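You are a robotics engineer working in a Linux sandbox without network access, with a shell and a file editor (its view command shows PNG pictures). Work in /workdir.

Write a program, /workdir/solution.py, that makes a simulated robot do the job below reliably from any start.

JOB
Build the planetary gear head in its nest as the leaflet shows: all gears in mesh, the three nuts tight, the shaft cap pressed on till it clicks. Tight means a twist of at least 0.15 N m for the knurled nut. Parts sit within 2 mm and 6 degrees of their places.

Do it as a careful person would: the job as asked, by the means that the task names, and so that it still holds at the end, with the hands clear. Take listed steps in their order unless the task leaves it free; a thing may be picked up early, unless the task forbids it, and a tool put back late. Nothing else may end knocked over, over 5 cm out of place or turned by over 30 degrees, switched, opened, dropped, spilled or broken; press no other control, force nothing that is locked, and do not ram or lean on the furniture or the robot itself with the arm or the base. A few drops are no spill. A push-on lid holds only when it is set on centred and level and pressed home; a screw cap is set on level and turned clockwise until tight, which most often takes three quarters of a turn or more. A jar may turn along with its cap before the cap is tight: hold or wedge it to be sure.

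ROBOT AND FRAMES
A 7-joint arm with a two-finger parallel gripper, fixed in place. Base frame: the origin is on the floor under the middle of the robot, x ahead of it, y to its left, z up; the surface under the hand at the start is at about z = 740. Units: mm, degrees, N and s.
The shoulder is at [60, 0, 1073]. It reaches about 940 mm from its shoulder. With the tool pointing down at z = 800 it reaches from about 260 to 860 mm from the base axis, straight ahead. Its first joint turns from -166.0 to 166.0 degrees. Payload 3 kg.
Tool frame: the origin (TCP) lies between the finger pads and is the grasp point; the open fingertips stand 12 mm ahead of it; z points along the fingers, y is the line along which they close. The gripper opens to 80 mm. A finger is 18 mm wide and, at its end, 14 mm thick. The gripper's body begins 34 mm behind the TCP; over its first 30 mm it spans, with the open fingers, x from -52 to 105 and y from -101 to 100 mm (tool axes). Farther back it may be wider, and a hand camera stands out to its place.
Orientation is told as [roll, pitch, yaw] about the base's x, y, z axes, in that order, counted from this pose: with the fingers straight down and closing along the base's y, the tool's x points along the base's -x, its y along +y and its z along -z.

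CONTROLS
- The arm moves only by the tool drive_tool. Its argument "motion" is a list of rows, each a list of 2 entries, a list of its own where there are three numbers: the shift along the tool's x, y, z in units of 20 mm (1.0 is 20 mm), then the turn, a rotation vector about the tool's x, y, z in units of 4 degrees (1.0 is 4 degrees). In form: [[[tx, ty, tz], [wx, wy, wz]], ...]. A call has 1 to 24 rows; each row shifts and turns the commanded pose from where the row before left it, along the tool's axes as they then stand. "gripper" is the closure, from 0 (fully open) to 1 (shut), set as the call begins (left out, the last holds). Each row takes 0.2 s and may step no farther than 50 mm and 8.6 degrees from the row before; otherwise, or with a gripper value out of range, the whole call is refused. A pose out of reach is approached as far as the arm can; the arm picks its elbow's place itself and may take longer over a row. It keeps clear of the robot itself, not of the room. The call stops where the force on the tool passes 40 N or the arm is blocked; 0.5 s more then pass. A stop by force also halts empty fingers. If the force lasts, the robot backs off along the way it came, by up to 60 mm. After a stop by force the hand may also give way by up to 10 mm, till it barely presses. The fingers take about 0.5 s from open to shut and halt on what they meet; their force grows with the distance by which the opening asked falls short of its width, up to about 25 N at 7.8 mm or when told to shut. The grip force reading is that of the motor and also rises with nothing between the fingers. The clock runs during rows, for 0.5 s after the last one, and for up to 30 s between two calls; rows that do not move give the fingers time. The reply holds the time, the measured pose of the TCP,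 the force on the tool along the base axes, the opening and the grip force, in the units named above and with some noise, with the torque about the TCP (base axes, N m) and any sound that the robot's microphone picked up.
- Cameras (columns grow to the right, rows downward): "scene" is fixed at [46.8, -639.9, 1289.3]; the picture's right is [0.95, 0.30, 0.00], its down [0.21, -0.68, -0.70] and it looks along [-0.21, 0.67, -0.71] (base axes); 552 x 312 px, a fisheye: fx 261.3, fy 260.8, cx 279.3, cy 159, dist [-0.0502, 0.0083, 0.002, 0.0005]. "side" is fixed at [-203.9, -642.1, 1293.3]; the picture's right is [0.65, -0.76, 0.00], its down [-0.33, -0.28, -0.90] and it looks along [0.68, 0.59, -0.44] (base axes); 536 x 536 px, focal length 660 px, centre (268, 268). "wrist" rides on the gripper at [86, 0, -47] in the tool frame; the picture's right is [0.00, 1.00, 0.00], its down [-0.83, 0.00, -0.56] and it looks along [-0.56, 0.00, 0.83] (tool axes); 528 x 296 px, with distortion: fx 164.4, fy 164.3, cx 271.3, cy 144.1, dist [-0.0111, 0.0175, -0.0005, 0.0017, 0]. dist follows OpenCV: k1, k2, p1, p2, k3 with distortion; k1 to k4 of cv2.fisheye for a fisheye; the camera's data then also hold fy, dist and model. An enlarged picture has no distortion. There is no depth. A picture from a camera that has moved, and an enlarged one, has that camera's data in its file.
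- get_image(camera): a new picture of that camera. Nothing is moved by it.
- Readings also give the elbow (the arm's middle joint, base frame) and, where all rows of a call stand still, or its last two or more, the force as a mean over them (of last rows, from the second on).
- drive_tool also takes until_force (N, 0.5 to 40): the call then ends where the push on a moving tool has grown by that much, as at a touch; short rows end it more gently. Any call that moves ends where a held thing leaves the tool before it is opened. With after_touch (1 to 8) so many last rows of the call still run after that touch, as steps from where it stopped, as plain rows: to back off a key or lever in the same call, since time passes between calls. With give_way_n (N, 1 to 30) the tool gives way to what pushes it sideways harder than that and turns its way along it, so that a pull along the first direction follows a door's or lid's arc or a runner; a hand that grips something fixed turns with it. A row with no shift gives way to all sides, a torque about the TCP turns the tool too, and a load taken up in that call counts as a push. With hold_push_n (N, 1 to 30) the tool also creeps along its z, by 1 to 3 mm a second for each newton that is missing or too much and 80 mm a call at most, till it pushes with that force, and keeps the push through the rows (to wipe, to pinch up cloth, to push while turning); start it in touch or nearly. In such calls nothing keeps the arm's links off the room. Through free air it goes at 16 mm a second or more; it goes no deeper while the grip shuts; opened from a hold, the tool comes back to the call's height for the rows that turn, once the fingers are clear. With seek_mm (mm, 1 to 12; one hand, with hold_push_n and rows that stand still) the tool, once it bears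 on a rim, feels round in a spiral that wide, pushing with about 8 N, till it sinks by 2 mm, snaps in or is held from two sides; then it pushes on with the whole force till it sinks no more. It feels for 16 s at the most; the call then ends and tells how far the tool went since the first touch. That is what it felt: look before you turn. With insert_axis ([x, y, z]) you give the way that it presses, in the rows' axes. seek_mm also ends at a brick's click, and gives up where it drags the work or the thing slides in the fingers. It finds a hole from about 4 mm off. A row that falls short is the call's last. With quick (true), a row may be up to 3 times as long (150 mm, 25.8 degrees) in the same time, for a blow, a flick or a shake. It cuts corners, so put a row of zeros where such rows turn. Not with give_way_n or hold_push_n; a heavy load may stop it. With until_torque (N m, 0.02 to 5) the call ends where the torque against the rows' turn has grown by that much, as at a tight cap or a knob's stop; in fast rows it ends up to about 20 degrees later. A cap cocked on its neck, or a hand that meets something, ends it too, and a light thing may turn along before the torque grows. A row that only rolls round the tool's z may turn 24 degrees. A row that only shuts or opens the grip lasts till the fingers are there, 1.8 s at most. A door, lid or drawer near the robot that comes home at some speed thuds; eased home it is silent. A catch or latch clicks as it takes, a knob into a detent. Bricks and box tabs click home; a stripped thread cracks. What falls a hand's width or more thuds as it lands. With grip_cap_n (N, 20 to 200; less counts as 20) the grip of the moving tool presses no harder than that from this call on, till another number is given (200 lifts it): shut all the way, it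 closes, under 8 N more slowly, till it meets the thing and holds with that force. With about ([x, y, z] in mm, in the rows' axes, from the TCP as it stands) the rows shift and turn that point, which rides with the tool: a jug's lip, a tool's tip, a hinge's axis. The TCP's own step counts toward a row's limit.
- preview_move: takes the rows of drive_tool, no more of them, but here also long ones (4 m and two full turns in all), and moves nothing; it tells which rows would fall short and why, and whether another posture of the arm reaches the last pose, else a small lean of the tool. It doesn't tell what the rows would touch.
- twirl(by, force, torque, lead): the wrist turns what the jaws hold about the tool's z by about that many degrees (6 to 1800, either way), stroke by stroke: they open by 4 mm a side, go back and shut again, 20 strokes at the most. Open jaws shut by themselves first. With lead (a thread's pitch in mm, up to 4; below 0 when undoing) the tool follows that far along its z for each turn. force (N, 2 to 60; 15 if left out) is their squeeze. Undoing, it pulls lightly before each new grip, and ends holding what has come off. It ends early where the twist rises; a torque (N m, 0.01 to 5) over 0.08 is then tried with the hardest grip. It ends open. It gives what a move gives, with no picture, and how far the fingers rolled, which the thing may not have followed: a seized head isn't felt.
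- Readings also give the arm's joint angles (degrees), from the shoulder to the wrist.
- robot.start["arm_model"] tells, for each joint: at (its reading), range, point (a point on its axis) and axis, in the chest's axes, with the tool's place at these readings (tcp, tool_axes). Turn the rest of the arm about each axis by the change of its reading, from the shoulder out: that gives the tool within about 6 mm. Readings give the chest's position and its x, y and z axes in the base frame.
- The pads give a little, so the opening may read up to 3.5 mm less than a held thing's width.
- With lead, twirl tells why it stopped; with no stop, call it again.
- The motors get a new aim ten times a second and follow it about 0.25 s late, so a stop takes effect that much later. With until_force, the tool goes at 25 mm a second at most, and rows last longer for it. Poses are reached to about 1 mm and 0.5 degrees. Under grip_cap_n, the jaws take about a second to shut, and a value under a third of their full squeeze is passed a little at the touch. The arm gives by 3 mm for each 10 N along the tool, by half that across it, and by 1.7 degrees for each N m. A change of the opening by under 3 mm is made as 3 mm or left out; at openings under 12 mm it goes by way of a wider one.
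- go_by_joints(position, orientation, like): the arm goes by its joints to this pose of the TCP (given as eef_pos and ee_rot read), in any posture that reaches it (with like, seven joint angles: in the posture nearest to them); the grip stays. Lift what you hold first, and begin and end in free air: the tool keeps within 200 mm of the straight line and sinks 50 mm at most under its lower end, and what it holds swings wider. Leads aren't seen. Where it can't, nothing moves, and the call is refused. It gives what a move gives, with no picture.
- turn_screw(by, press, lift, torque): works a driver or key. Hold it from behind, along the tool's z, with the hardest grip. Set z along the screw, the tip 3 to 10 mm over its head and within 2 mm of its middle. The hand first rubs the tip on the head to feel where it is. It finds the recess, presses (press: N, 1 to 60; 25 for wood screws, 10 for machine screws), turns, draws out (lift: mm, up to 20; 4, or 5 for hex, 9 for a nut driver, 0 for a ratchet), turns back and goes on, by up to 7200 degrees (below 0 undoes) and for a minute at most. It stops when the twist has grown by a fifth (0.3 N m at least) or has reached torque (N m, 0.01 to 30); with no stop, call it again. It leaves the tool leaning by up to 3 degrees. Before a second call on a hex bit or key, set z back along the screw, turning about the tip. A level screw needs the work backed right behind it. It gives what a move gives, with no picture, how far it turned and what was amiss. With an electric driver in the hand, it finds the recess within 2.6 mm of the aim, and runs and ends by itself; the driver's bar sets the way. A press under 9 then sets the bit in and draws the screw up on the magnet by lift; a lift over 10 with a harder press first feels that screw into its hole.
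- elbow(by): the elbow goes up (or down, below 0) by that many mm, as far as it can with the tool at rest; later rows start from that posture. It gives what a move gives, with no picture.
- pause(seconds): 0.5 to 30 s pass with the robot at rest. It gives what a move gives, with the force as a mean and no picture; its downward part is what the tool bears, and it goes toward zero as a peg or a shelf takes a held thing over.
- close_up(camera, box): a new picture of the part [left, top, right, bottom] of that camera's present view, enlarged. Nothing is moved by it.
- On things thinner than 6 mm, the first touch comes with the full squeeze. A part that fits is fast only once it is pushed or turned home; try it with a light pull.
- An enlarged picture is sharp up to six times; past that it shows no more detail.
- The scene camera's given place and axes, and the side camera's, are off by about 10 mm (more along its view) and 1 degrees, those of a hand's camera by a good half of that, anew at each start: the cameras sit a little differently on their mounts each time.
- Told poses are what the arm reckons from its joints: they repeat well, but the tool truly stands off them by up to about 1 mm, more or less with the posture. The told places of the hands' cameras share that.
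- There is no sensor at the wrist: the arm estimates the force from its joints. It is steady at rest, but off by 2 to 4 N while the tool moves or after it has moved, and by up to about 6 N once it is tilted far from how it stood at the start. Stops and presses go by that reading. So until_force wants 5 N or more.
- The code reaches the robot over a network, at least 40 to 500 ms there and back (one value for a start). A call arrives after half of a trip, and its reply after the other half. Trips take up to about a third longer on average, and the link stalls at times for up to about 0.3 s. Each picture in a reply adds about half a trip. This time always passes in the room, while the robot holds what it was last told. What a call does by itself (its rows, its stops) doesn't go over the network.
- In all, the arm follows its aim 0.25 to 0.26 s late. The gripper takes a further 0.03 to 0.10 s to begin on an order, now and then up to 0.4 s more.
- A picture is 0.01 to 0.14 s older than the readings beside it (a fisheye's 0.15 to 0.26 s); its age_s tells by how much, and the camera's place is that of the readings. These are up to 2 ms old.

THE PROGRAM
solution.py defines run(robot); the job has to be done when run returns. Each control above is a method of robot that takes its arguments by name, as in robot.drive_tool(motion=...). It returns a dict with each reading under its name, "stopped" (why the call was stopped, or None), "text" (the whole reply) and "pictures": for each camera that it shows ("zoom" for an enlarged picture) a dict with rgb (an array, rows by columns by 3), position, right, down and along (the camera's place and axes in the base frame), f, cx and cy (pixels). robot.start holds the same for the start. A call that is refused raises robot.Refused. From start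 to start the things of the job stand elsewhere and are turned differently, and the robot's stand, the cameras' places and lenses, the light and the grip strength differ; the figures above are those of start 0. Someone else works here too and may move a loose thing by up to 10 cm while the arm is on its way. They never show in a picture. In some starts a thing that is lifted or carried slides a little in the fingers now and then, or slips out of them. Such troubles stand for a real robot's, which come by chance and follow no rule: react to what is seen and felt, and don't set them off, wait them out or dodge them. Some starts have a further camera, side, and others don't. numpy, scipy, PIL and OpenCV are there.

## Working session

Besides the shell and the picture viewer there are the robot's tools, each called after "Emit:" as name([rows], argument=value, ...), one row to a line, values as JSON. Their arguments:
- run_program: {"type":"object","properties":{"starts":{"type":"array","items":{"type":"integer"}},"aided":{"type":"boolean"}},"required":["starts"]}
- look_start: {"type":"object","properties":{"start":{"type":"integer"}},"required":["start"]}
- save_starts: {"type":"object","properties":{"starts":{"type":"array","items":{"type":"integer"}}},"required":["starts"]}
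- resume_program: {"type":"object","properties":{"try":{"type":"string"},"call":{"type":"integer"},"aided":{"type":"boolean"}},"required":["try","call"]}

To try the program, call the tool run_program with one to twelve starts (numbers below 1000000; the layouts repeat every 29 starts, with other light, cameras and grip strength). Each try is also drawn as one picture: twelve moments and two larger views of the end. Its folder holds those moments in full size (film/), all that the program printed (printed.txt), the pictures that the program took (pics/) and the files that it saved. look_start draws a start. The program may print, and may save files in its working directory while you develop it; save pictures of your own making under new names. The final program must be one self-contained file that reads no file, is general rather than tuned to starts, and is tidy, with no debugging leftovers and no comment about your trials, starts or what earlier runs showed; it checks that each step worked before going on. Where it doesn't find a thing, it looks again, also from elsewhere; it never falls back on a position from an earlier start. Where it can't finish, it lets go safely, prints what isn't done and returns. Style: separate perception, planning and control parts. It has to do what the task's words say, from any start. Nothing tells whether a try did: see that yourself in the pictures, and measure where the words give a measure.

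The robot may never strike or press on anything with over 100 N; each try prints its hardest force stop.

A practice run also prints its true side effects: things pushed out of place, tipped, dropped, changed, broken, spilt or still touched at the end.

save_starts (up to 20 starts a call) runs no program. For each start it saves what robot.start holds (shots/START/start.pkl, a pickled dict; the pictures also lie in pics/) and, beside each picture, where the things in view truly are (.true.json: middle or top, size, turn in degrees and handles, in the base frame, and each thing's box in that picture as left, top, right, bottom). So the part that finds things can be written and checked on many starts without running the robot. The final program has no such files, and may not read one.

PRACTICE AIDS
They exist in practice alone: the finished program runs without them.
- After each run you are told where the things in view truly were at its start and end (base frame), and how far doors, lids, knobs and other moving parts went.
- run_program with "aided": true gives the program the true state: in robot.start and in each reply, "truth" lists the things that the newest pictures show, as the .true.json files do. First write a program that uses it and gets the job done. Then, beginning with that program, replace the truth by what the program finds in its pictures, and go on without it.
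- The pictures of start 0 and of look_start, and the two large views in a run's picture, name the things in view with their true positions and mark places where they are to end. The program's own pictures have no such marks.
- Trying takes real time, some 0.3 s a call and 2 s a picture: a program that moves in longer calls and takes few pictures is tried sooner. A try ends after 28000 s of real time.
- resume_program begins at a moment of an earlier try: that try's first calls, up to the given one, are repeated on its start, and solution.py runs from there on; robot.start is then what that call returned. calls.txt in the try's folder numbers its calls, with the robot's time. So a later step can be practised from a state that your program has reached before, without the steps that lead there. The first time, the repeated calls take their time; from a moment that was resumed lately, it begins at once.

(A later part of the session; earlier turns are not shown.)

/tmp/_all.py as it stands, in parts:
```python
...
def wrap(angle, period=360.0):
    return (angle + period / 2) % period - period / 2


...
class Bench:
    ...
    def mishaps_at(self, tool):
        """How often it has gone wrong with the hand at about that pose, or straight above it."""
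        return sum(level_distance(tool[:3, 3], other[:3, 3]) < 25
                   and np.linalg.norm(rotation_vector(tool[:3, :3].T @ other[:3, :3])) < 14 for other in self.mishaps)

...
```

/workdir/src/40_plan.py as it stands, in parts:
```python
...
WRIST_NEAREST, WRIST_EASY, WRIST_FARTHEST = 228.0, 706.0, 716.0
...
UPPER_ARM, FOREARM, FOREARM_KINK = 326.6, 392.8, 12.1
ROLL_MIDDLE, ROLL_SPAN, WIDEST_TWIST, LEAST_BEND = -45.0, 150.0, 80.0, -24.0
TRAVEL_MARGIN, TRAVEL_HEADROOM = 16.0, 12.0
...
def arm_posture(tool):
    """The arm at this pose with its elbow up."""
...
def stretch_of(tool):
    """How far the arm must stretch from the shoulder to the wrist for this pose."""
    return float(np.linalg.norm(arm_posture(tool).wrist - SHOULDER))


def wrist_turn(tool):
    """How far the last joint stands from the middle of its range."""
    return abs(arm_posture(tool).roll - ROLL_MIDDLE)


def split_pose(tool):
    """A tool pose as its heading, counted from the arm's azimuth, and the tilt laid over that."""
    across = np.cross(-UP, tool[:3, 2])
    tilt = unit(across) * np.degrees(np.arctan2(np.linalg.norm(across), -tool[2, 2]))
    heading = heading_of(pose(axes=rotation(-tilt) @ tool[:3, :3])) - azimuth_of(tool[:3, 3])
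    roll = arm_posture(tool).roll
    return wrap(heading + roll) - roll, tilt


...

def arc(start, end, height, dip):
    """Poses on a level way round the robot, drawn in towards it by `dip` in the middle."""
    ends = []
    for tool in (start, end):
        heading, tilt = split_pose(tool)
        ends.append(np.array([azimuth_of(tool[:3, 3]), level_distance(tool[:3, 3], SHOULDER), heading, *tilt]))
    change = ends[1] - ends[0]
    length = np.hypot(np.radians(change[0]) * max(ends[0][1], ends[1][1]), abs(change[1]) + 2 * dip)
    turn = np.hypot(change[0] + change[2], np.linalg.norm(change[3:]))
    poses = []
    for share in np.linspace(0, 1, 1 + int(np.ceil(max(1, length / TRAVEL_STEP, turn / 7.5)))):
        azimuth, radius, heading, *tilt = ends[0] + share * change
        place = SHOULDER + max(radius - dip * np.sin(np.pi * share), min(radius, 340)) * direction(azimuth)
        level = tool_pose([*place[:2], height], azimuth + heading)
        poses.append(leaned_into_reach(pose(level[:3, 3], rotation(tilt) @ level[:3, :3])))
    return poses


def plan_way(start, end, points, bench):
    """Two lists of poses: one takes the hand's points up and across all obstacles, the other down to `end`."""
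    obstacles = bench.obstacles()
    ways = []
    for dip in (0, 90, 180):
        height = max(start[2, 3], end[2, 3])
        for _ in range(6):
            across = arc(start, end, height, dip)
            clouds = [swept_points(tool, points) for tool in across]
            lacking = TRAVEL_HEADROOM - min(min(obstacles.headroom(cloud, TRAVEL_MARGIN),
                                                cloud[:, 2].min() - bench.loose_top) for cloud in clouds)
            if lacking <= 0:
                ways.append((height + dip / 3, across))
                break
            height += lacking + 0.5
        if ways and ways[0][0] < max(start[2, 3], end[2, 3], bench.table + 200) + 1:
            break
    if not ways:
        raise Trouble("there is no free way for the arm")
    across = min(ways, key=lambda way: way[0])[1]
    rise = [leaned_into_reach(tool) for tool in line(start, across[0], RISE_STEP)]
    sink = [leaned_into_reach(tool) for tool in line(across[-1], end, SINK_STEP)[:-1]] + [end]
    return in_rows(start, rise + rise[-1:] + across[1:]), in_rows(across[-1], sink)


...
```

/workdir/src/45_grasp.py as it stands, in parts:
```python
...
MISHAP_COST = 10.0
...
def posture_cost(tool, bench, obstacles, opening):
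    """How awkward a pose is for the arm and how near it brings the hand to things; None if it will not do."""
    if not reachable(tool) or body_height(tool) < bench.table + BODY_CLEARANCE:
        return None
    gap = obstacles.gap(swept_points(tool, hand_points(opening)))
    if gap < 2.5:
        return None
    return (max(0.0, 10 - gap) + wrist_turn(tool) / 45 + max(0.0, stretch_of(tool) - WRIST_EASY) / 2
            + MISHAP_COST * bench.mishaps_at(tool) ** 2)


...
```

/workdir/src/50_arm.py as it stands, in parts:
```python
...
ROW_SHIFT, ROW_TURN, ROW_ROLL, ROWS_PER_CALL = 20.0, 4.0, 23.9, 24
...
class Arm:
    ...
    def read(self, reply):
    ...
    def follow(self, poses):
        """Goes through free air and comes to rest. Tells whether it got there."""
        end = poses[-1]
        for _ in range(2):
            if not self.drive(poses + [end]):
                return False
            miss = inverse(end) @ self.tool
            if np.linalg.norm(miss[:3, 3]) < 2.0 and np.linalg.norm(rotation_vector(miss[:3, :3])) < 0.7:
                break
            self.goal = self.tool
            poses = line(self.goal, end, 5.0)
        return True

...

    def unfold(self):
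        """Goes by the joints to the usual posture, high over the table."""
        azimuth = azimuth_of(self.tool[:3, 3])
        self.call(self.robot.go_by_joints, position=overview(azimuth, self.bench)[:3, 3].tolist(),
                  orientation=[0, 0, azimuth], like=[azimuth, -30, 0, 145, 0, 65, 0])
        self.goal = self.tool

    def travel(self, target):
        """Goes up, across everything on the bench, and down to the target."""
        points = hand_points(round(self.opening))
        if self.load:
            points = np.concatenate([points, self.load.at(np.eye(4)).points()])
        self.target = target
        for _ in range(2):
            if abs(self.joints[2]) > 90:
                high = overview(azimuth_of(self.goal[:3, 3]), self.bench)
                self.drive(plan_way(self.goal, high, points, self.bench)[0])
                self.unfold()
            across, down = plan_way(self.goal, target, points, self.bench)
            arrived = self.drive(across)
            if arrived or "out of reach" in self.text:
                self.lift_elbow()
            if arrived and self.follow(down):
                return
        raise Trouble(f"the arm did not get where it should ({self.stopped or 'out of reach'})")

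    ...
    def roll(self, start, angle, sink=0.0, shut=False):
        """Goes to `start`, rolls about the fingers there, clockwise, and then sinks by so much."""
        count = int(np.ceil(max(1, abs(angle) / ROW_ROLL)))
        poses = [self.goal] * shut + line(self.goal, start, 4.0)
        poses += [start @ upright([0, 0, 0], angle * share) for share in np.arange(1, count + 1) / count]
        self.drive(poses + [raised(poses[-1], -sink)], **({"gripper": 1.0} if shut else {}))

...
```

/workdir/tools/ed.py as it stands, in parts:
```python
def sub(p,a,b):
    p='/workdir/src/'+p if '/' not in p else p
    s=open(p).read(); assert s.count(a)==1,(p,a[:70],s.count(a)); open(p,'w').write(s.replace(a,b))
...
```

```bash
cd /workdir; python3 - <<'E'
exec(open('/workdir/tools/ed.py').read())
sub('40_plan.py','''def split_pose(tool):
    """A tool pose as its heading, counted from the arm's azimuth, and the tilt laid over that."""''','''def split_pose(tool, roll=None):
    """A tool pose as its heading, counted from the arm's azimuth, and the tilt laid over that.
    The angle of the last joint, known or reckoned, tells which way round the heading counts."""''')
sub('40_plan.py','''    roll = arm_posture(tool).roll
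    return wrap(heading''','''    roll = arm_posture(tool).roll if roll is None else roll
    return wrap(heading''')
sub('40_plan.py','''def arc(start, end, height, dip):''','''def arc(start, roll, end, height, dip):''')
sub('40_plan.py','''    for tool in (start, end):
        heading, tilt = split_pose(tool)
''','''    for tool, (heading, tilt) in ((start, split_pose(start, roll)), (end, split_pose(end))):
''')
sub('40_plan.py','''def plan_way(start, end, points, bench):
    """Two lists of poses: one takes the hand's points up and across all obstacles, the other down to `end`."""''','''def plan_way(start, roll, end, points, bench):
    """Two lists of poses: one takes the hand's points up and across all obstacles, the other down to `end`.
    `roll` is the angle of the last joint at the start."""''')
sub('40_plan.py','arc(start, end, height, dip)\n','arc(start, roll, end, height, dip)\n')
sub('50_arm.py','plan_way(self.goal, high,','plan_way(self.goal, self.joints[6], high,')
sub('50_arm.py','plan_way(self.goal, target,','plan_way(self.goal, self.joints[6], target,')
sub('50_arm.py','''    def unfold(self):''','''    def unwind(self):
        """Rolls the hand back if its joint has come to an end of its range."""
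        turn = self.joints[6] - ROLL_MIDDLE
        if abs(turn) > ROLL_SPAN + 10:
            self.roll(self.goal, -np.copysign(ROW_ROLL, turn))

    def unfold(self):''')
sub('50_arm.py','''        for _ in range(2):
            if abs(self.joints[2]) > 90:''','''        for _ in range(2):
            self.unwind()
            if abs(self.joints[2]) > 90:''')
sub('45_grasp.py','''    return (max(0.0, 10 - gap) + wrist_turn(tool) / 45 + max(0.0, stretch_of(tool) - WRIST_EASY) / 2
            + MISHAP_COST * bench.mishaps_at(tool) ** 2)''','''    return (max(0.0, 10 - gap) + wrist_turn(tool) / 45 + max(0.0, stretch_of(tool) - WRIST_EASY) / 2
            + max(0.0, arm_posture(tool).twist - EASY_TWIST) / 5 + MISHAP_COST * bench.mishaps_at(tool) ** 2)''')
sub('40_plan.py','ROLL_MIDDLE, ROLL_SPAN, WIDEST_TWIST, LEAST_BEND = -45.0, 150.0, 80.0, -24.0','ROLL_MIDDLE, ROLL_SPAN = -45.0, 150.0\nEASY_TWIST, WIDEST_TWIST, LEAST_BEND = 45.0, 80.0, -24.0')
E
grep -n "plan_way\|arc(" tools/*.py exp/*.py | cut -c1-140; cat src/20_view.py
```

```text
exp/d1.py:6:        t=time.process_time(); way=plan_way(s.arm.goal,T,hand_points(s.arm.opening),s.bench); t=time.process_time()-t

# ======================================================================================
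# Perception: pictures, and the fitting of shapes to their edges
# ======================================================================================

FINGERTIP, FULL_OPENING = 12.0, 80.0
CAMERA_ON_TOOL = np.array([86.0, 0.0, -47.0])
CAMERA_AXES = np.array([[0, 1, 0], [-0.83, 0, -0.56], [-0.56, 0, 0.83]]).T


def hand_boxes(opening):
    """The hand as boxes in the tool frame: x, y and z ranges."""
    inner = opening / 2
    fingers = [((-9.5, 9.5), (inner, inner + 14), (-10, FINGERTIP)),
               ((-10.5, 10.5), (inner + 7, inner + 20), (-20, -8)),
               ((-11, 11), (inner + 10, inner + 27), (-34, -18))]
    mirrored = [(x, (-y[1], -y[0]), z) for x, y, z in fingers]
    return fingers + mirrored + [((-19, 19), (-102, 102), (-50, -34)),
                                 ((-24, 24), (-104, 104), (-75, -50)),
                                 ((-32, 32), (-104, 104), (-130, -75)),
                                 ((-53, -24), (-22, 22), (-110, -56)),
                                 ((66, 108), (-17, 17), (-80, -34)),
                                 ((24, 90), (-8, 8), (-115, -62))]


class View:
    """A picture of the wrist camera. `mount` corrects the told camera: a shift and a turn."""

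    def __init__(self, picture, tool, opening, mount):
        self.rgb = picture["rgb"]
        self.tool, self.opening = tool, opening
        self.focal = np.array([picture["f"], picture.get("fy", picture["f"])])
        self.centre = np.array([picture["cx"], picture["cy"]]) - 0.5
        self.lens = picture.get("dist")
        left, _, right = np.linalg.svd(np.array([picture[k] for k in ("right", "down", "along")]).T)
        self.told = pose(picture["position"], left @ right)
        self.tone = cv2.GaussianBlur(np.sqrt(self.rgb.astype(np.float32) * 255 + 1000), (0, 0), 0.8)
        self.set_mount(mount)

    def set_mount(self, mount):
        self.camera = self.told @ pose(mount[:3], rotation(mount[3:]))
        self.eye = self.camera[:3, 3]

    @cached_property
    def tints(self):
        """For each pixel, on a log scale: red over green, blue over green, and green."""
        logs = np.log(cv2.GaussianBlur(self.rgb.astype(np.float32), (0, 0), 0.7) + 8)
        return np.dstack([logs[..., 0] - logs[..., 1], logs[..., 2] - logs[..., 1], logs[..., 1]])

    @cached_property
    def slopes(self):
        """For each pixel, how clearly an edge passes through it and how that edge runs."""
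        along_x, along_y = (cv2.Sobel(self.tone, cv2.CV_32F, *order, scale=1 / 8) for order in ((1, 0), (0, 1)))
        xx, yy, xy = (along_x ** 2).sum(2), (along_y ** 2).sum(2), (along_x * along_y).sum(2)
        return np.dstack([xx - yy, 2 * xy]) / (xx + yy + 30.0)[..., None]

    def project(self, points):
        local = (points - self.eye) @ self.camera[:3, :3]
        flat = local[..., :2] / np.maximum(local[..., 2:], 1.0)
        return self.centre + self.focal * (flat if self.lens is None else flat * self.stretch(flat))

    def stretch(self, flat):
        square = np.minimum((flat ** 2).sum(-1, keepdims=True), 4.0)
        return 1 + self.lens[0] * square + self.lens[1] * square ** 2

    def ground(self, pixels, height):
        """Where the rays through the pixels meet a level plane."""
        flat = seen = (pixels - self.centre) / self.focal
        for _ in range(0 if self.lens is None else 5):
            flat = seen / self.stretch(flat)
        rays = np.concatenate([flat, np.ones_like(flat[..., :1])], -1) @ self.camera[:3, :3].T
        return self.eye + rays * (height - self.eye[2]) / np.minimum(rays[..., 2:], -0.05)

    def pixels(self):
        height, width = self.rgb.shape[:2]
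        return np.dstack(np.meshgrid(np.arange(width), np.arange(height))).astype(float)

    def scale_at(self, point):
        """Pixels per mm at that point."""
        return self.focal[0] / np.linalg.norm(point - self.eye)

    def contains(self, pixels, margin=1):
        height, width = self.rgb.shape[:2]
        return np.all((pixels >= margin) & (pixels <= np.array([width, height]) - 1 - margin), -1)

    def sample(self, image, pixels):
        grid = pixels.reshape(-1, pixels.shape[-2], 2).astype(np.float32)
        values = cv2.remap(image, grid, None, cv2.INTER_LINEAR, borderMode=cv2.BORDER_REPLICATE)
        return values.reshape(pixels.shape[:-1] + image.shape[2:])

    def behind_fingers(self, points, margin=0.6):
        to_tool = inverse(self.tool)
        eye = transform(to_tool, self.eye)
        ray = transform(to_tool, points) - eye
        ray = np.where(np.abs(ray) < 1e-6, 1e-6, ray)
        hidden = np.zeros(points.shape[:-1], bool)
        for box in hand_boxes(self.opening)[:7]:
            low, high = np.array(box).T + [[-margin], [margin]]
            first, second = (low - eye) / ray, (high - eye) / ray
            enters, leaves = np.minimum(first, second).max(-1), np.maximum(first, second).min(-1)
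            hidden |= (enters < leaves) & (enters < 1) & (leaves > 0)
        return hidden

    def shows(self, points):
        return self.contains(self.project(points)) & ~self.behind_fingers(points)


RAY_STEPS = np.concatenate([np.arange(0.4, 4, 0.4), np.arange(4, 20, 1.2), np.arange(20, 110, 3.0)])


def behind_solids(solids, points, eye, slack=0.35):
    """Which points the solids hide from the eye; all in the solids' frame."""
    rays = points[:, None] + unit(eye - points)[:, None] * RAY_STEPS[:, None]
    hidden = np.zeros(len(points), bool)
    for x, y, bottom, top, bore, radius in solids:
        out = np.hypot(rays[..., 0] - x, rays[..., 1] - y)
        inside = (rays[..., 2] > bottom + slack) & (rays[..., 2] < top - slack) & (out < radius - slack)
        hidden |= (inside & (out > bore + slack if bore else True)).any(1)
    return hidden


def outline(shape, frame, view, blockers=()):
    """Points on the edges of the shape that the view can see, and the edges' directions there."""
    eye = transform(inverse(frame), view.eye)
    points, tangents = [], []
    for x, y, z, radius in shape.rims:
        count = int(np.clip(8 + 3.2 * radius, 14, 96))
        angles = (np.arange(count) + 0.5) * 360 / count
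        points.append([x, y, z] + radius * direction(angles))
        tangents.append(direction(angles + 90))
    for x, y, bottom, top, radius in shape.shafts:
        towards = np.array([eye[0] - x, eye[1] - y])
        if np.linalg.norm(towards) > 1.3 * radius:
            spread = np.degrees(np.arccos(radius / np.linalg.norm(towards)))
            for side in (-1, 1):
                foot = [x, y, 0] + radius * direction(bearing_of(towards) + side * spread)
                heights = np.linspace(bottom, top, int(np.clip((top - bottom) / 1.2, 2, 16)))
                points.append(foot + heights[:, None] * UP)
                tangents.append(np.tile(UP, (len(heights), 1)))
    points, tangents = np.concatenate(points), np.concatenate(tangents)
    world = transform(frame, points)
    keep = view.shows(world) & ~behind_solids(shape.solids, points, eye)
    for other in blockers:
        to_other = inverse(other.frame)
        keep &= ~behind_solids(other.shape.solids, transform(to_other, world), transform(to_other, view.eye))
    return points[keep], tangents[keep]


def edge_normals(view, frame, points, tangents):
    """Where the points lie in the picture, and the directions across their edges."""
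    pixels = view.project(transform(frame, points))
    along = unit(view.project(transform(frame, points + 0.1 * tangents)) - pixels)
    return pixels, along[..., ::-1] * [1, -1]


def edge_runs(normals):
    """How the edges with these normals run, in the form of a view's slopes."""
    return np.stack([normals[:, 0] ** 2 - normals[:, 1] ** 2, 2 * normals.prod(1)], -1)


def find_edges(view, pixels, normals, reach):
    """The offset along each normal of the best edge within reach, and that edge's strength."""
    steps = np.arange(-reach - 1.5, reach + 1.51, 0.5)
    profile = view.sample(view.tone, pixels[:, None] + steps[:, None] * normals[:, None])
    slope, steps = np.linalg.norm(profile[:, 2:] - profile[:, :-2], axis=-1), steps[1:-1]
    before, middle, after = slope[:, :-2], slope[:, 1:-1], slope[:, 2:]
    peaks = (middle >= before) & (middle > after)
    merit = np.sqrt(middle) * peaks * np.exp(-0.5 * (steps[1:-1] / reach) ** 2)
    best = (np.arange(len(pixels)), merit.argmax(1))
    curve = np.minimum(before[best] - 2 * middle[best] + after[best], -1e-6)
    offset = steps[1:-1][best[1]] + 0.25 * (before[best] - after[best]) / curve
    found = merit[best] > 0
    return np.where(found, offset, 0), middle[best] * found


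def edge_weight(strength):
    return np.clip((strength - 2.0) / 8.0, 0, 1)


def search(shape, guesses, view, shifts, blur_mm, blockers=()):
    """Tries every guessed pose at every shift. Gives (score, pose) for each guess, best first."""
    edges = cv2.GaussianBlur(view.slopes, (0, 0), max(0.6, blur_mm * view.scale_at(guesses[0][:3, 3])))
    results = []
    for guess in guesses:
        points, tangents = outline(shape, guess, view, blockers)
        if len(points) < 12:
            continue
        wanted = edge_runs(edge_normals(view, guess, points, tangents)[1])
        pixels = view.project(transform(guess, points) + shifts[:, None])
        scores = ((view.sample(edges, pixels) * wanted).sum(-1) * view.contains(pixels)).mean(1)
        results.append((float(scores.max()), shifted(guess, shifts[scores.argmax()])))
    return sorted(results, key=lambda result: -result[0])


def shift_grid(reach, step, first=(1, 0, 0), second=(0, 1, 0)):
    steps = np.arange(-round(reach / step), round(reach / step) + 1) * step
    a, b = (grid.ravel() for grid in np.meshgrid(steps, steps))
    keep = np.hypot(a, b) <= reach + step / 2
    return a[keep, None] * np.array(first, float) + b[keep, None] * np.array(second, float)


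def match_edges(shape, frame, view, reach_mm, blockers=()):
    """Pairs the shape's visible edge points with edges of the picture."""
    points, tangents = outline(shape, frame, view, blockers)
    if not len(points):
        return points, np.zeros((0, 2)), np.zeros((0, 2)), np.zeros(0)
    pixels, normals = edge_normals(view, frame, points, tangents)
    offset, strength = find_edges(view, pixels, normals, max(1.2, reach_mm * view.scale_at(frame[:3, 3])))
    return points, pixels + offset[:, None] * normals, normals, edge_weight(strength)


def edge_errors(frame, view, match):
    points, targets, normals, _ = match
    return ((view.project(transform(frame, points)) - targets) * normals).sum(1)


def agreement(shape, frame, views, blockers=()):
    """The share of the shape's visible edge points that lie on an edge of the pictures."""
    hits = []
    for view in views:
        match = match_edges(shape, frame, view, 0.3, blockers)
        allowed = max(0.8, 0.22 * view.scale_at(frame[:3, 3]))
        hits.append(match[3] * (np.abs(edge_errors(frame, view, match)) < allowed))
    hits = np.concatenate(hits)
    return float(hits.sum() / max(len(hits), 25))


def refine(shape, frame, views, freedom, axes=np.eye(3), blockers=(), reaches=(1.2, 0.7, 0.4, 0.3, 0.3)):
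    """Moves a pose onto the edges in the views. `freedom` tells how far it is expected to be off:
    three shifts and three turns along `axes`, about the middle of the shape's top."""
    freedom = np.maximum(np.asarray(freedom, float), 1e-6)
    pivot = pose(transform(frame, [0, 0, shape.height]), axes)
    rest = inverse(pivot) @ frame

    def moved(change):
        return pivot @ pose(change[:3], rotation(change[3:])) @ rest

    change = np.zeros(6)
    for reach in reaches:
        matches = [match_edges(shape, moved(change), view, reach, blockers) for view in views]
        weight = np.concatenate([match[3] for match in matches])
        scale = np.concatenate([np.full(len(match[3]), view.scale_at(pivot[:3, 3]))
                                for view, match in zip(views, matches)])
        spread = np.maximum(0.35 * reach, 0.4 / scale)

        def errors(change):
            frame = moved(change)
            return np.concatenate([edge_errors(frame, *pair) for pair in zip(views, matches)]) / scale

        now = errors(change)
        slopes = np.stack([(errors(change + 0.01 * step) - now) / 0.01 for step in np.eye(6)], 1)
        step = np.zeros(6)
        for _ in range(6):
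            trust = weight / (1 + ((now + slopes @ step) / spread) ** 2) / 0.5 ** 2
            step = -np.linalg.solve(slopes.T * trust @ slopes + np.diag(freedom ** -2),
                                    slopes.T @ (trust * now) + change / freedom ** 2)
        change = change + step
    return moved(change)


def calibrate(views, nest, mount):
    """Finds the camera's true mount and the nest's place together, from views of the nest.
    The nest's height is taken as given."""
    def nest_at(values):
        return upright([values[6], values[7], nest[2, 3]], values[8])

    values = np.concatenate([mount, nest[:2, 3], [yaw_of(nest)]])
    spread = 3.0
    for round_ in range(5):
        matches = []
        for view in views:
            view.set_mount(values[:6])
            seen = nest_at(values)
            if round_ < 2:
                reach, depths = (18, range(-30, 31, 5)) if round_ == 0 else (4, [0])
                guesses = [shifted(seen, depth * view.camera[:3, 2]) for depth in depths]
                seen = search(NEST, guesses, view, shift_grid(reach, 1.0), 0.8)[0][1]
                seen = refine(NEST, seen, [view], [3, 3, 6, 1, 1, 2], reaches=(2.5, 2, 1.5, 1, 0.7))
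            matches.append(match_edges(NEST, seen, view, 0.8 if round_ < 3 else 0.5))

        def errors(values):
            parts = [values[:3] / 20, values[3:6] / 2]
            for view, match in zip(views, matches):
                view.set_mount(values[:6])
                parts.append(edge_errors(nest_at(values), view, match) * match[3])
            return np.concatenate(parts)

        values = least_squares(errors, values, loss="soft_l1", f_scale=spread, max_nfev=12).x
        spread = max(0.3, spread / 3)
    for view in views:
        view.set_mount(values[:6])
    return values[:6], nest_at(values)
```

```bash
cd /workdir; cat src/10_shapes.py src/15_bench.py
```

```text
# ======================================================================================
# The shapes of the parts (each in its own frame: z along its axis, zero at its foot)
# ======================================================================================

STUD_CIRCLE, STUD_TOP, STUD_PITCH = 44.5, 72.5, 1.0
UPPER_HUB_TOP = 76.0
PIN_CIRCLE = 20.25
NEST_TOP, NEST_RADIUS = 34.0, 56.0
PLATE_TOP, PLATE_HALF = 6.0, 67.0
PLANET_TEETH, SUN_TEETH, RING_TEETH = 15, 12, 42
PALE = ("matt", "shiny")


@dataclass(eq=False)
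class Shape:
    name: str
    colours: tuple
    rims: list                                  # circular edges: x, y, z, radius
    solids: list                                # tubes: x, y, bottom, top, bore radius, radius
    shafts: list = field(default_factory=list)  # cylinders seen in outline: x, y, bottom, top, radius
    period: int = 0                             # it looks the same after this turn; 0 if round
    rests: tuple = (0,)                         # the tilts at which it comes to rest on a table
    reversible: bool = False                    # either of its faces may be the upper one

    @property
    def keyed(self):
        """Whether its outline tells how it is turned."""
        return self.period >= 120

    @property
    def radius(self):
        return max(np.hypot(s[0], s[1]) + s[5] for s in self.solids)

    @property
    def height(self):
        return max(s[3] for s in self.solids)

    @cached_property
    def core(self):
        """The shape without what stands off its axis, so that it looks the same however it is turned."""
        return Shape(self.name, self.colours, *([row for row in rows if row[:2] == (0, 0)]
                                                for rows in (self.rims, self.solids, self.shafts)))

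    def lowest(self, axes):
        """The height of the lowest point over the shape's origin, when it is turned so."""
        return min(axes[2] @ (x, y, z) - radius * np.hypot(*axes[2, :2])
                   for x, y, bottom, top, _, radius in self.solids for z in (bottom, top))

    @cached_property
    def weight_heights(self):
        """For each whole degree of tilt, how high its centre of mass is when it touches a table."""
        volumes = [(radius ** 2 - bore ** 2) * (top - bottom) for _, _, bottom, top, bore, radius in self.solids]
        centre = np.average([(solid[2] + solid[3]) / 2 for solid in self.solids], weights=volumes)
        return [centre * np.cos(np.radians(tilt)) - self.lowest(tilted(tilt)) for tilt in range(181)]

    def falls_to(self, tilt):
        """The rest that it finds when it is let go on a table at that tilt."""
        tilt, heights = int(np.clip(round(tilt), 0, 180)), self.weight_heights
        while (lower := min((tilt, max(tilt - 1, 0), min(tilt + 1, 180)), key=heights.__getitem__)) != tilt:
            tilt = lower
        return min(self.rests, key=lambda rest: abs(rest - tilt))


def tilted(tilt):
    """The axes of a shape that is tilted towards x; lying, it has one of its three lugs or pins on top."""
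    return rotation([0, tilt, 0]) @ rotation([0, 0, 180 if 0 < tilt < 180 else 0])


def both_faces(height, *rims):
    """Rims of the upper face, given by depth and radius, and their like on the lower face."""
    return [(z, radius) for depth, radius in rims for z in (height - depth, depth)]


def centred(*rows):
    return [(0.0, 0.0, *row) for row in rows]


def around(circle, *rows, count=3, phase=0.0):
    """The rows repeated at even steps round a circle."""
    places = circle * direction(phase + np.arange(count) * 360 / count)
    return [(x, y, *row) for x, y, _ in places for row in rows]


def nest_shape():
    pins = [dict(phase=side * 13.8) for side in (-1, 1)]
    return Shape(
        "nest", ("blue",),
        rims=(around(83.44, (6.9, 4.0), count=4, phase=45) + centred((33.0, 56.0), (32.6, 6.3))
              + [rim for pin in pins for rim in around(45.77, (39.4, 3.0), **pin)]),
        solids=(centred((PLATE_TOP, NEST_TOP, 6.3, NEST_RADIUS), (0, PLATE_TOP, 0, PLATE_HALF))
                + around(60, (0, PLATE_TOP, 0, 26), count=4, phase=45)
                + around(81, (0, PLATE_TOP, 0, 12), count=4, phase=45)
                + [solid for pin in pins for solid in around(45.77, (34, 39.4, 0, 3), **pin)]),
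        period=360)


def flange_shape(name, colours, studs):
    lug_rims = [(7.7, 7.5)] + ([(STUD_TOP, 1.5)] if studs else [(8.0, 4.3), (7.0, 3.1)])
    return Shape(
        name, colours,
        rims=(centred((7.7, 38), (0.5, 38), (18, 19.5), (18, 17.2), (17, 16.2), (11, 16.2))
              + around(STUD_CIRCLE, *lug_rims)),
        solids=(centred((0, 8, 7.5, 38), (8, 17.6, 16.2, 20))
                + around(STUD_CIRCLE, (0, 8, 0 if studs else 3.1, 7.5))
                + (around(STUD_CIRCLE, (8, STUD_TOP, 0, 3)) if studs else [])),
        shafts=around(STUD_CIRCLE, (12, 68, 2.9)) if studs else [],
        period=120, rests=(0, 101) if studs else (0, 90, 180))


def ring_shape(name, colours, height):
    return Shape(
        name, colours,
        rims=(centred(*both_faces(height, (0.3, 38), (0, 33.4)))
              + around(STUD_CIRCLE, *both_faces(height, (0.3, 7.5), (0, 4.3), (1, 3.1)))),
        solids=(centred((0, height, 33.4, 38), (2, height - 2, 31, 34))
                + around(STUD_CIRCLE, (0, height, 3.1, 7.5))),
        shafts=centred((1, height - 1, 38)) + around(STUD_CIRCLE, (1, height - 1, 7.5)),
        period=120, rests=(0, 90), reversible=True)


def carrier_shape(name, colours, plate, foot_radius, shaft, rests):
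    return Shape(
        name, colours,
        rims=(centred((plate, 27.4), (plate - 0.6, 28), (plate - 5.2, 28))
              + around(PIN_CIRCLE, (plate + 11.6, 1.8), (plate + 10.4, 3), (plate, 3))
              + centred((0, 4.7 if shaft else 7.1))),
        solids=(centred((plate - 5.5, plate - 0.6, 0, 28), (plate - 0.6, plate, 0, 27.4),
                        (0, plate - 5, 0, foot_radius))
                + around(PIN_CIRCLE, (plate, plate + 10.4, 0, 3), (plate, plate + 11.6, 0, 1.8))),
        shafts=around(PIN_CIRCLE, (plate + 1, plate + 10, 3)) + (centred((1, plate - 6, 6)) if shaft else []),
        period=120, rests=rests)


def planet_shape(name, colours):
    return Shape(
        name, colours,
        rims=centred(*both_faces(12, (0, 9.35), (0, 3.9), (0.8, 3.05))),
        solids=centred((0.8, 11.2, 3.05, 9.35), (0, 12, 3.9, 9.35), (2, 10, 9, 11.5)),
        period=360 // PLANET_TEETH, rests=(0, 90), reversible=True)


NEST = nest_shape()
OUTPUT_FLANGE = flange_shape("output flange", PALE, studs=True)
INPUT_FLANGE = flange_shape("input flange", ("blue",), studs=False)
TALL_RING = ring_shape("tall ring gear", ("black",), 31.0)
SHORT_RING = ring_shape("short ring gear", PALE, 19.0)
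OUTPUT_CARRIER = carrier_shape("output carrier", PALE, 52.3, 6.0, shaft=True, rests=(0, 65, 180))
STAGE_CARRIER = carrier_shape("stage carrier", ("golden",), 17.6, 10.5, shaft=False, rests=(0, 36, 90, 180))
STEEL_PLANET = planet_shape("steel planet gear", ("shiny",))
NYLON_PLANET = planet_shape("nylon planet gear", ("matt",))
BEARING = Shape("bearing", ("partly blue",),
                rims=centred(*both_faces(9.8, (0.1, 13.05), (0.1, 8.25), (0.6, 16), (0.6, 6))),
                solids=centred((0.6, 9.2, 6, 16), (0, 9.8, 7, 15)),
                shafts=centred((1, 9, 16)),
                rests=(0, 90), reversible=True)
PINION = Shape("input pinion", ("black", *PALE),
               rims=centred((47.2, 4.55), (46, 5.8), (12, 5.8)),
               solids=centred((0, 11, 0, 10.5), (11, 46, 0, 5.8), (46, 47.2, 0, 4.55)),
               shafts=centred((13, 45, 5.8)),
               rests=(0, 97))
NUT = Shape("knurled nut", ("golden",),
            rims=centred((16, 9.25), (15.8, 3.1), (6.2, 9.6), (0.2, 6.5), (0.2, 3.1)),
            solids=centred((0, 6, 3, 6.5), (6, 15, 3, 10), (15, 16, 3.1, 9.25)),
            shafts=centred((7.5, 14.5, 9.9), (0.5, 5.5, 6.5)),
            rests=(0, 60, 90, 180))
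CAP = Shape("shaft cap", ("golden",),
            rims=centred((13.7, 7.26), (12.45, 8.54), (0, 8.54), (0, 6.3)),
            solids=centred((0, 11, 6, 8.54), (11, 12.45, 0, 8.54), (12.45, 13.7, 0, 7.26)),
            shafts=centred((1, 11.5, 8.54)),
            rests=(0, 90, 180))
HOLDER = Shape("holder", PALE,
               rims=centred((52.2, 14.5), (52.2, 7.4), (51.1, 6.3)) + around(25, (6.2, 4), count=2),
               solids=(centred((0, 52.2, 6.3, 14.5)) + around(13, (0, 6, 0, 18.5), count=2)
                       + around(27.3, (0, 6, 0, 7.5), count=2, phase=26)
                       + around(27.3, (0, 6, 0, 7.5), count=2, phase=-26)),
               shafts=centred((8, 51, 14.5)),
               period=180)
PINS = Shape("carrier's pins", PALE,
             rims=around(PIN_CIRCLE, (11.6, 1.8), (10.4, 3), (0, 3)),
             solids=around(PIN_CIRCLE, (0, 10.4, 0, 3), (10.4, 11.6, 0, 1.8)),
             shafts=around(PIN_CIRCLE, (1, 10, 3)),
             period=120)


@dataclass(eq=False)
class Thing:
    shape: Shape
    frame: np.ndarray

    @property
    def position(self):
        return self.frame[:3, 3]

    @property
    def middle(self):
        return transform(self.frame, self.shape.height / 2 * UP)

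    @property
    def floor(self):
        """The height of its lowest point."""
        return self.position[2] + self.shape.lowest(self.frame[:3, :3])

    @property
    def top(self):
        """The height of its highest point."""
        return self.position[2] - self.shape.lowest(-self.frame[:3, :3])

    def reversed(self):
        return Thing(self.shape, self.frame @ pose(self.shape.height * UP, rotation([180, 0, 0])))

    def hull(self, margin=0.0):
        """Points round its foot and its top."""
        ring = (self.shape.radius + margin) * direction(np.arange(0, 360, 30))
        return transform(self.frame, np.concatenate([ring, ring + self.shape.height * UP]))

    def circles(self):
        """For each of its solids, points round the solid's two ends."""
        ring = direction(np.arange(0, 360, 15))
        return [transform(self.frame, [[x, y, z] + radius * ring for z in (bottom, top)])
                for x, y, bottom, top, _, radius in self.shape.solids]

    def points(self):
        return np.concatenate(self.circles()).reshape(-1, 3)

    def skin(self):
        """Points all over the inner and outer walls of its solids."""
        ring = direction(np.arange(0, 360, 10))
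        return transform(self.frame, np.concatenate([[x, y, z] + radius * ring
                                                     for x, y, bottom, top, *radii in self.shape.solids
                                                     for z in np.linspace(bottom, top, 2 + int((top - bottom) / 3))
                                                     for radius in radii]))


# ======================================================================================
# The bench: what is known to stand where
# ======================================================================================

FAR = 30.0
LEAFLET_LEAN, LEAFLET_HEIGHT, LEAFLET_DEPTH = 25.0, 285.0, 230.0
WALL_BEHIND_NEST, WALL_HEIGHT = 520.0, 520.0
TABLE_FRONT, TABLE_HALF_WIDTH = 205.0, 640.0
BLOCK_MARGIN = 8.0


class Block:
    """A convex solid that stands on the table, given by its faces: outward normal and offset."""

    def __init__(self, frame, faces):
        faces = np.array(faces, float)
        self.normals = faces[:, :3] @ frame[:3, :3].T
        self.offsets = faces[:, 3] + self.normals @ frame[:3, 3]

    def gap(self, points):
        return float((points @ self.normals.T - self.offsets).max(1).min())

    def headroom(self, points, margin):
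        outside = points @ self.normals.T - self.offsets - margin
        roofs = self.normals[:, 2] > 0.1
        over = outside[np.all(outside[:, ~roofs] < 0, 1)]
        return float((over[:, roofs] / self.normals[roofs, 2]).max(1).min(initial=FAR))

    def hides(self, points, eye, margin):
        rates = (points - eye) @ self.normals.T
        shares = (self.offsets + margin - self.normals @ eye) / np.where(np.abs(rates) < 1e-6, 1e-6, rates)
        enters, leaves = np.where(rates < 0, shares, 0).max(-1), np.where(rates >= 0, shares, 1).min(-1)
        return enters < np.minimum(leaves, 1)


def leaflet_block(foot, half_width):
    """The leaflet on its stand; `foot` is the middle of its front edge, with x pointing back."""
    lean = np.radians(LEAFLET_LEAN)
    return Block(foot, [(-np.cos(lean), 0, np.sin(lean), 0), (0, 0, 1, LEAFLET_HEIGHT), (1, 0, 0, LEAFLET_DEPTH),
                        (0, 1, 0, half_width), (0, -1, 0, half_width)])


def wall_block(nest):
    return Block(nest, [(-1, 0, 0, -WALL_BEHIND_NEST), (0, 0, 1, WALL_HEIGHT)])


def columns_of(things):
    """The things as upright tubes that stand on the table: x, y, top, bore radius, radius."""
    columns = []
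    for thing in things:
        slope = np.sin(np.radians(tilt_of(thing.frame)))
        for x, y, bottom, top, bore, radius in thing.shape.solids:
            if slope < 0.1:
                ends = transform(thing.frame, [[x, y, bottom], [x, y, top]])
                columns.append((*ends[1, :2], ends[:, 2].max() + slope * radius, bore if bore > 10 else -FAR, radius))
                continue
            rim = max(radius - 6, 0) * direction(np.arange(0, 360, 15 if radius > 6 else 360))
            for z in np.linspace(top, bottom, 2 + int((top - bottom) / 6)):
                columns += [(*point[:2], point[2] + slope * min(radius, 6), -FAR, min(radius, 6))
                            for point in transform(thing.frame, np.concatenate([rim, rim / 2]) + [x, y, z])]
    return np.array(columns).reshape(-1, 5)


class Obstacles:
    """Measures how far points are from things and blocks. Nothing can be passed from below."""

    def __init__(self, things, blocks=(), block_margin=BLOCK_MARGIN):
        self.columns, self.blocks, self.block_margin = columns_of(things), blocks, block_margin

    def offsets(self, points):
        """For the points and the columns near each other: the gaps sideways and upwards."""
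        points = points[points[:, 2] < self.columns[:, 2].max(initial=0) + FAR]
        low, high = points[:, :2].min(0, initial=1e4) - FAR, points[:, :2].max(0, initial=-1e4) + FAR
        middles, radii = self.columns[:, :2], self.columns[:, 4:]
        x, y, top, bore, radius = self.columns[np.all((middles + radii > low) & (middles - radii < high), 1)].T
        out = np.hypot(points[:, :1] - x, points[:, 1:2] - y)
        return np.maximum(out - radius, bore - out), points[:, 2:] - top

    def gap(self, points):
        aside, above = self.offsets(points)
        gaps = np.where((aside > 0) & (above > 0), np.hypot(aside, above), np.maximum(aside, above))
        return min([float(gaps.min(initial=FAR))] + [block.gap(points) - self.block_margin for block in self.blocks])

    def headroom(self, points, margin):
        """How far the points can sink till they meet something that is within the margin sideways."""
        aside, above = self.offsets(points)
        return min([float(above[aside < margin].min(initial=FAR))]
                   + [block.headroom(points, margin + self.block_margin) for block in self.blocks])


@dataclass
class Bench:
    table: float = 740.0
    nest: np.ndarray = None
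    blocks: list = field(default_factory=list)
    fixed: list = field(default_factory=list)    # the nest, the holder and the parts built in
    loose: list = field(default_factory=list)    # the parts seen lying about
    wanted: list = field(default_factory=list)   # the shapes of all parts not yet built in
    mishaps: list = field(default_factory=list)  # tool poses at which the present step has gone wrong

    @property
    def base(self):
        """The frame of the gear head, at the foot of its output flange."""
        return raised(self.nest, NEST_TOP)

    @property
    def loose_top(self):
        """No loose part reaches above this, wherever it has been moved."""
        return self.table + max([shape.height for shape in self.wanted] + [20.0]) + 6

    def spans(self, points):
        """Whether the points lie over the table."""
        local = transform(inverse(self.nest), points)
        return (local[..., 0] > -TABLE_FRONT) & (np.abs(local[..., 1]) < TABLE_HALF_WIDTH)

    def neighbours(self, thing):
        """The other things that are near enough to hide a part of it."""
        return [other for other in self.fixed + self.loose
                if other is not thing and level_distance(other.middle, thing.middle) < 90 + other.shape.radius]

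    def mishaps_at(self, tool):
        """How often it has gone wrong with the hand at about that pose, or straight above it."""
        return sum(level_distance(tool[:3, 3], other[:3, 3]) < 25
                   and np.linalg.norm(rotation_vector(tool[:3, :3].T @ other[:3, :3])) < 14 for other in self.mishaps)

    def obstacles(self, without=None, cramped=False):
        things = [thing for thing in self.fixed + self.loose if thing is not without]
        return Obstacles(things, self.blocks, 0.0 if cramped else BLOCK_MARGIN)
```

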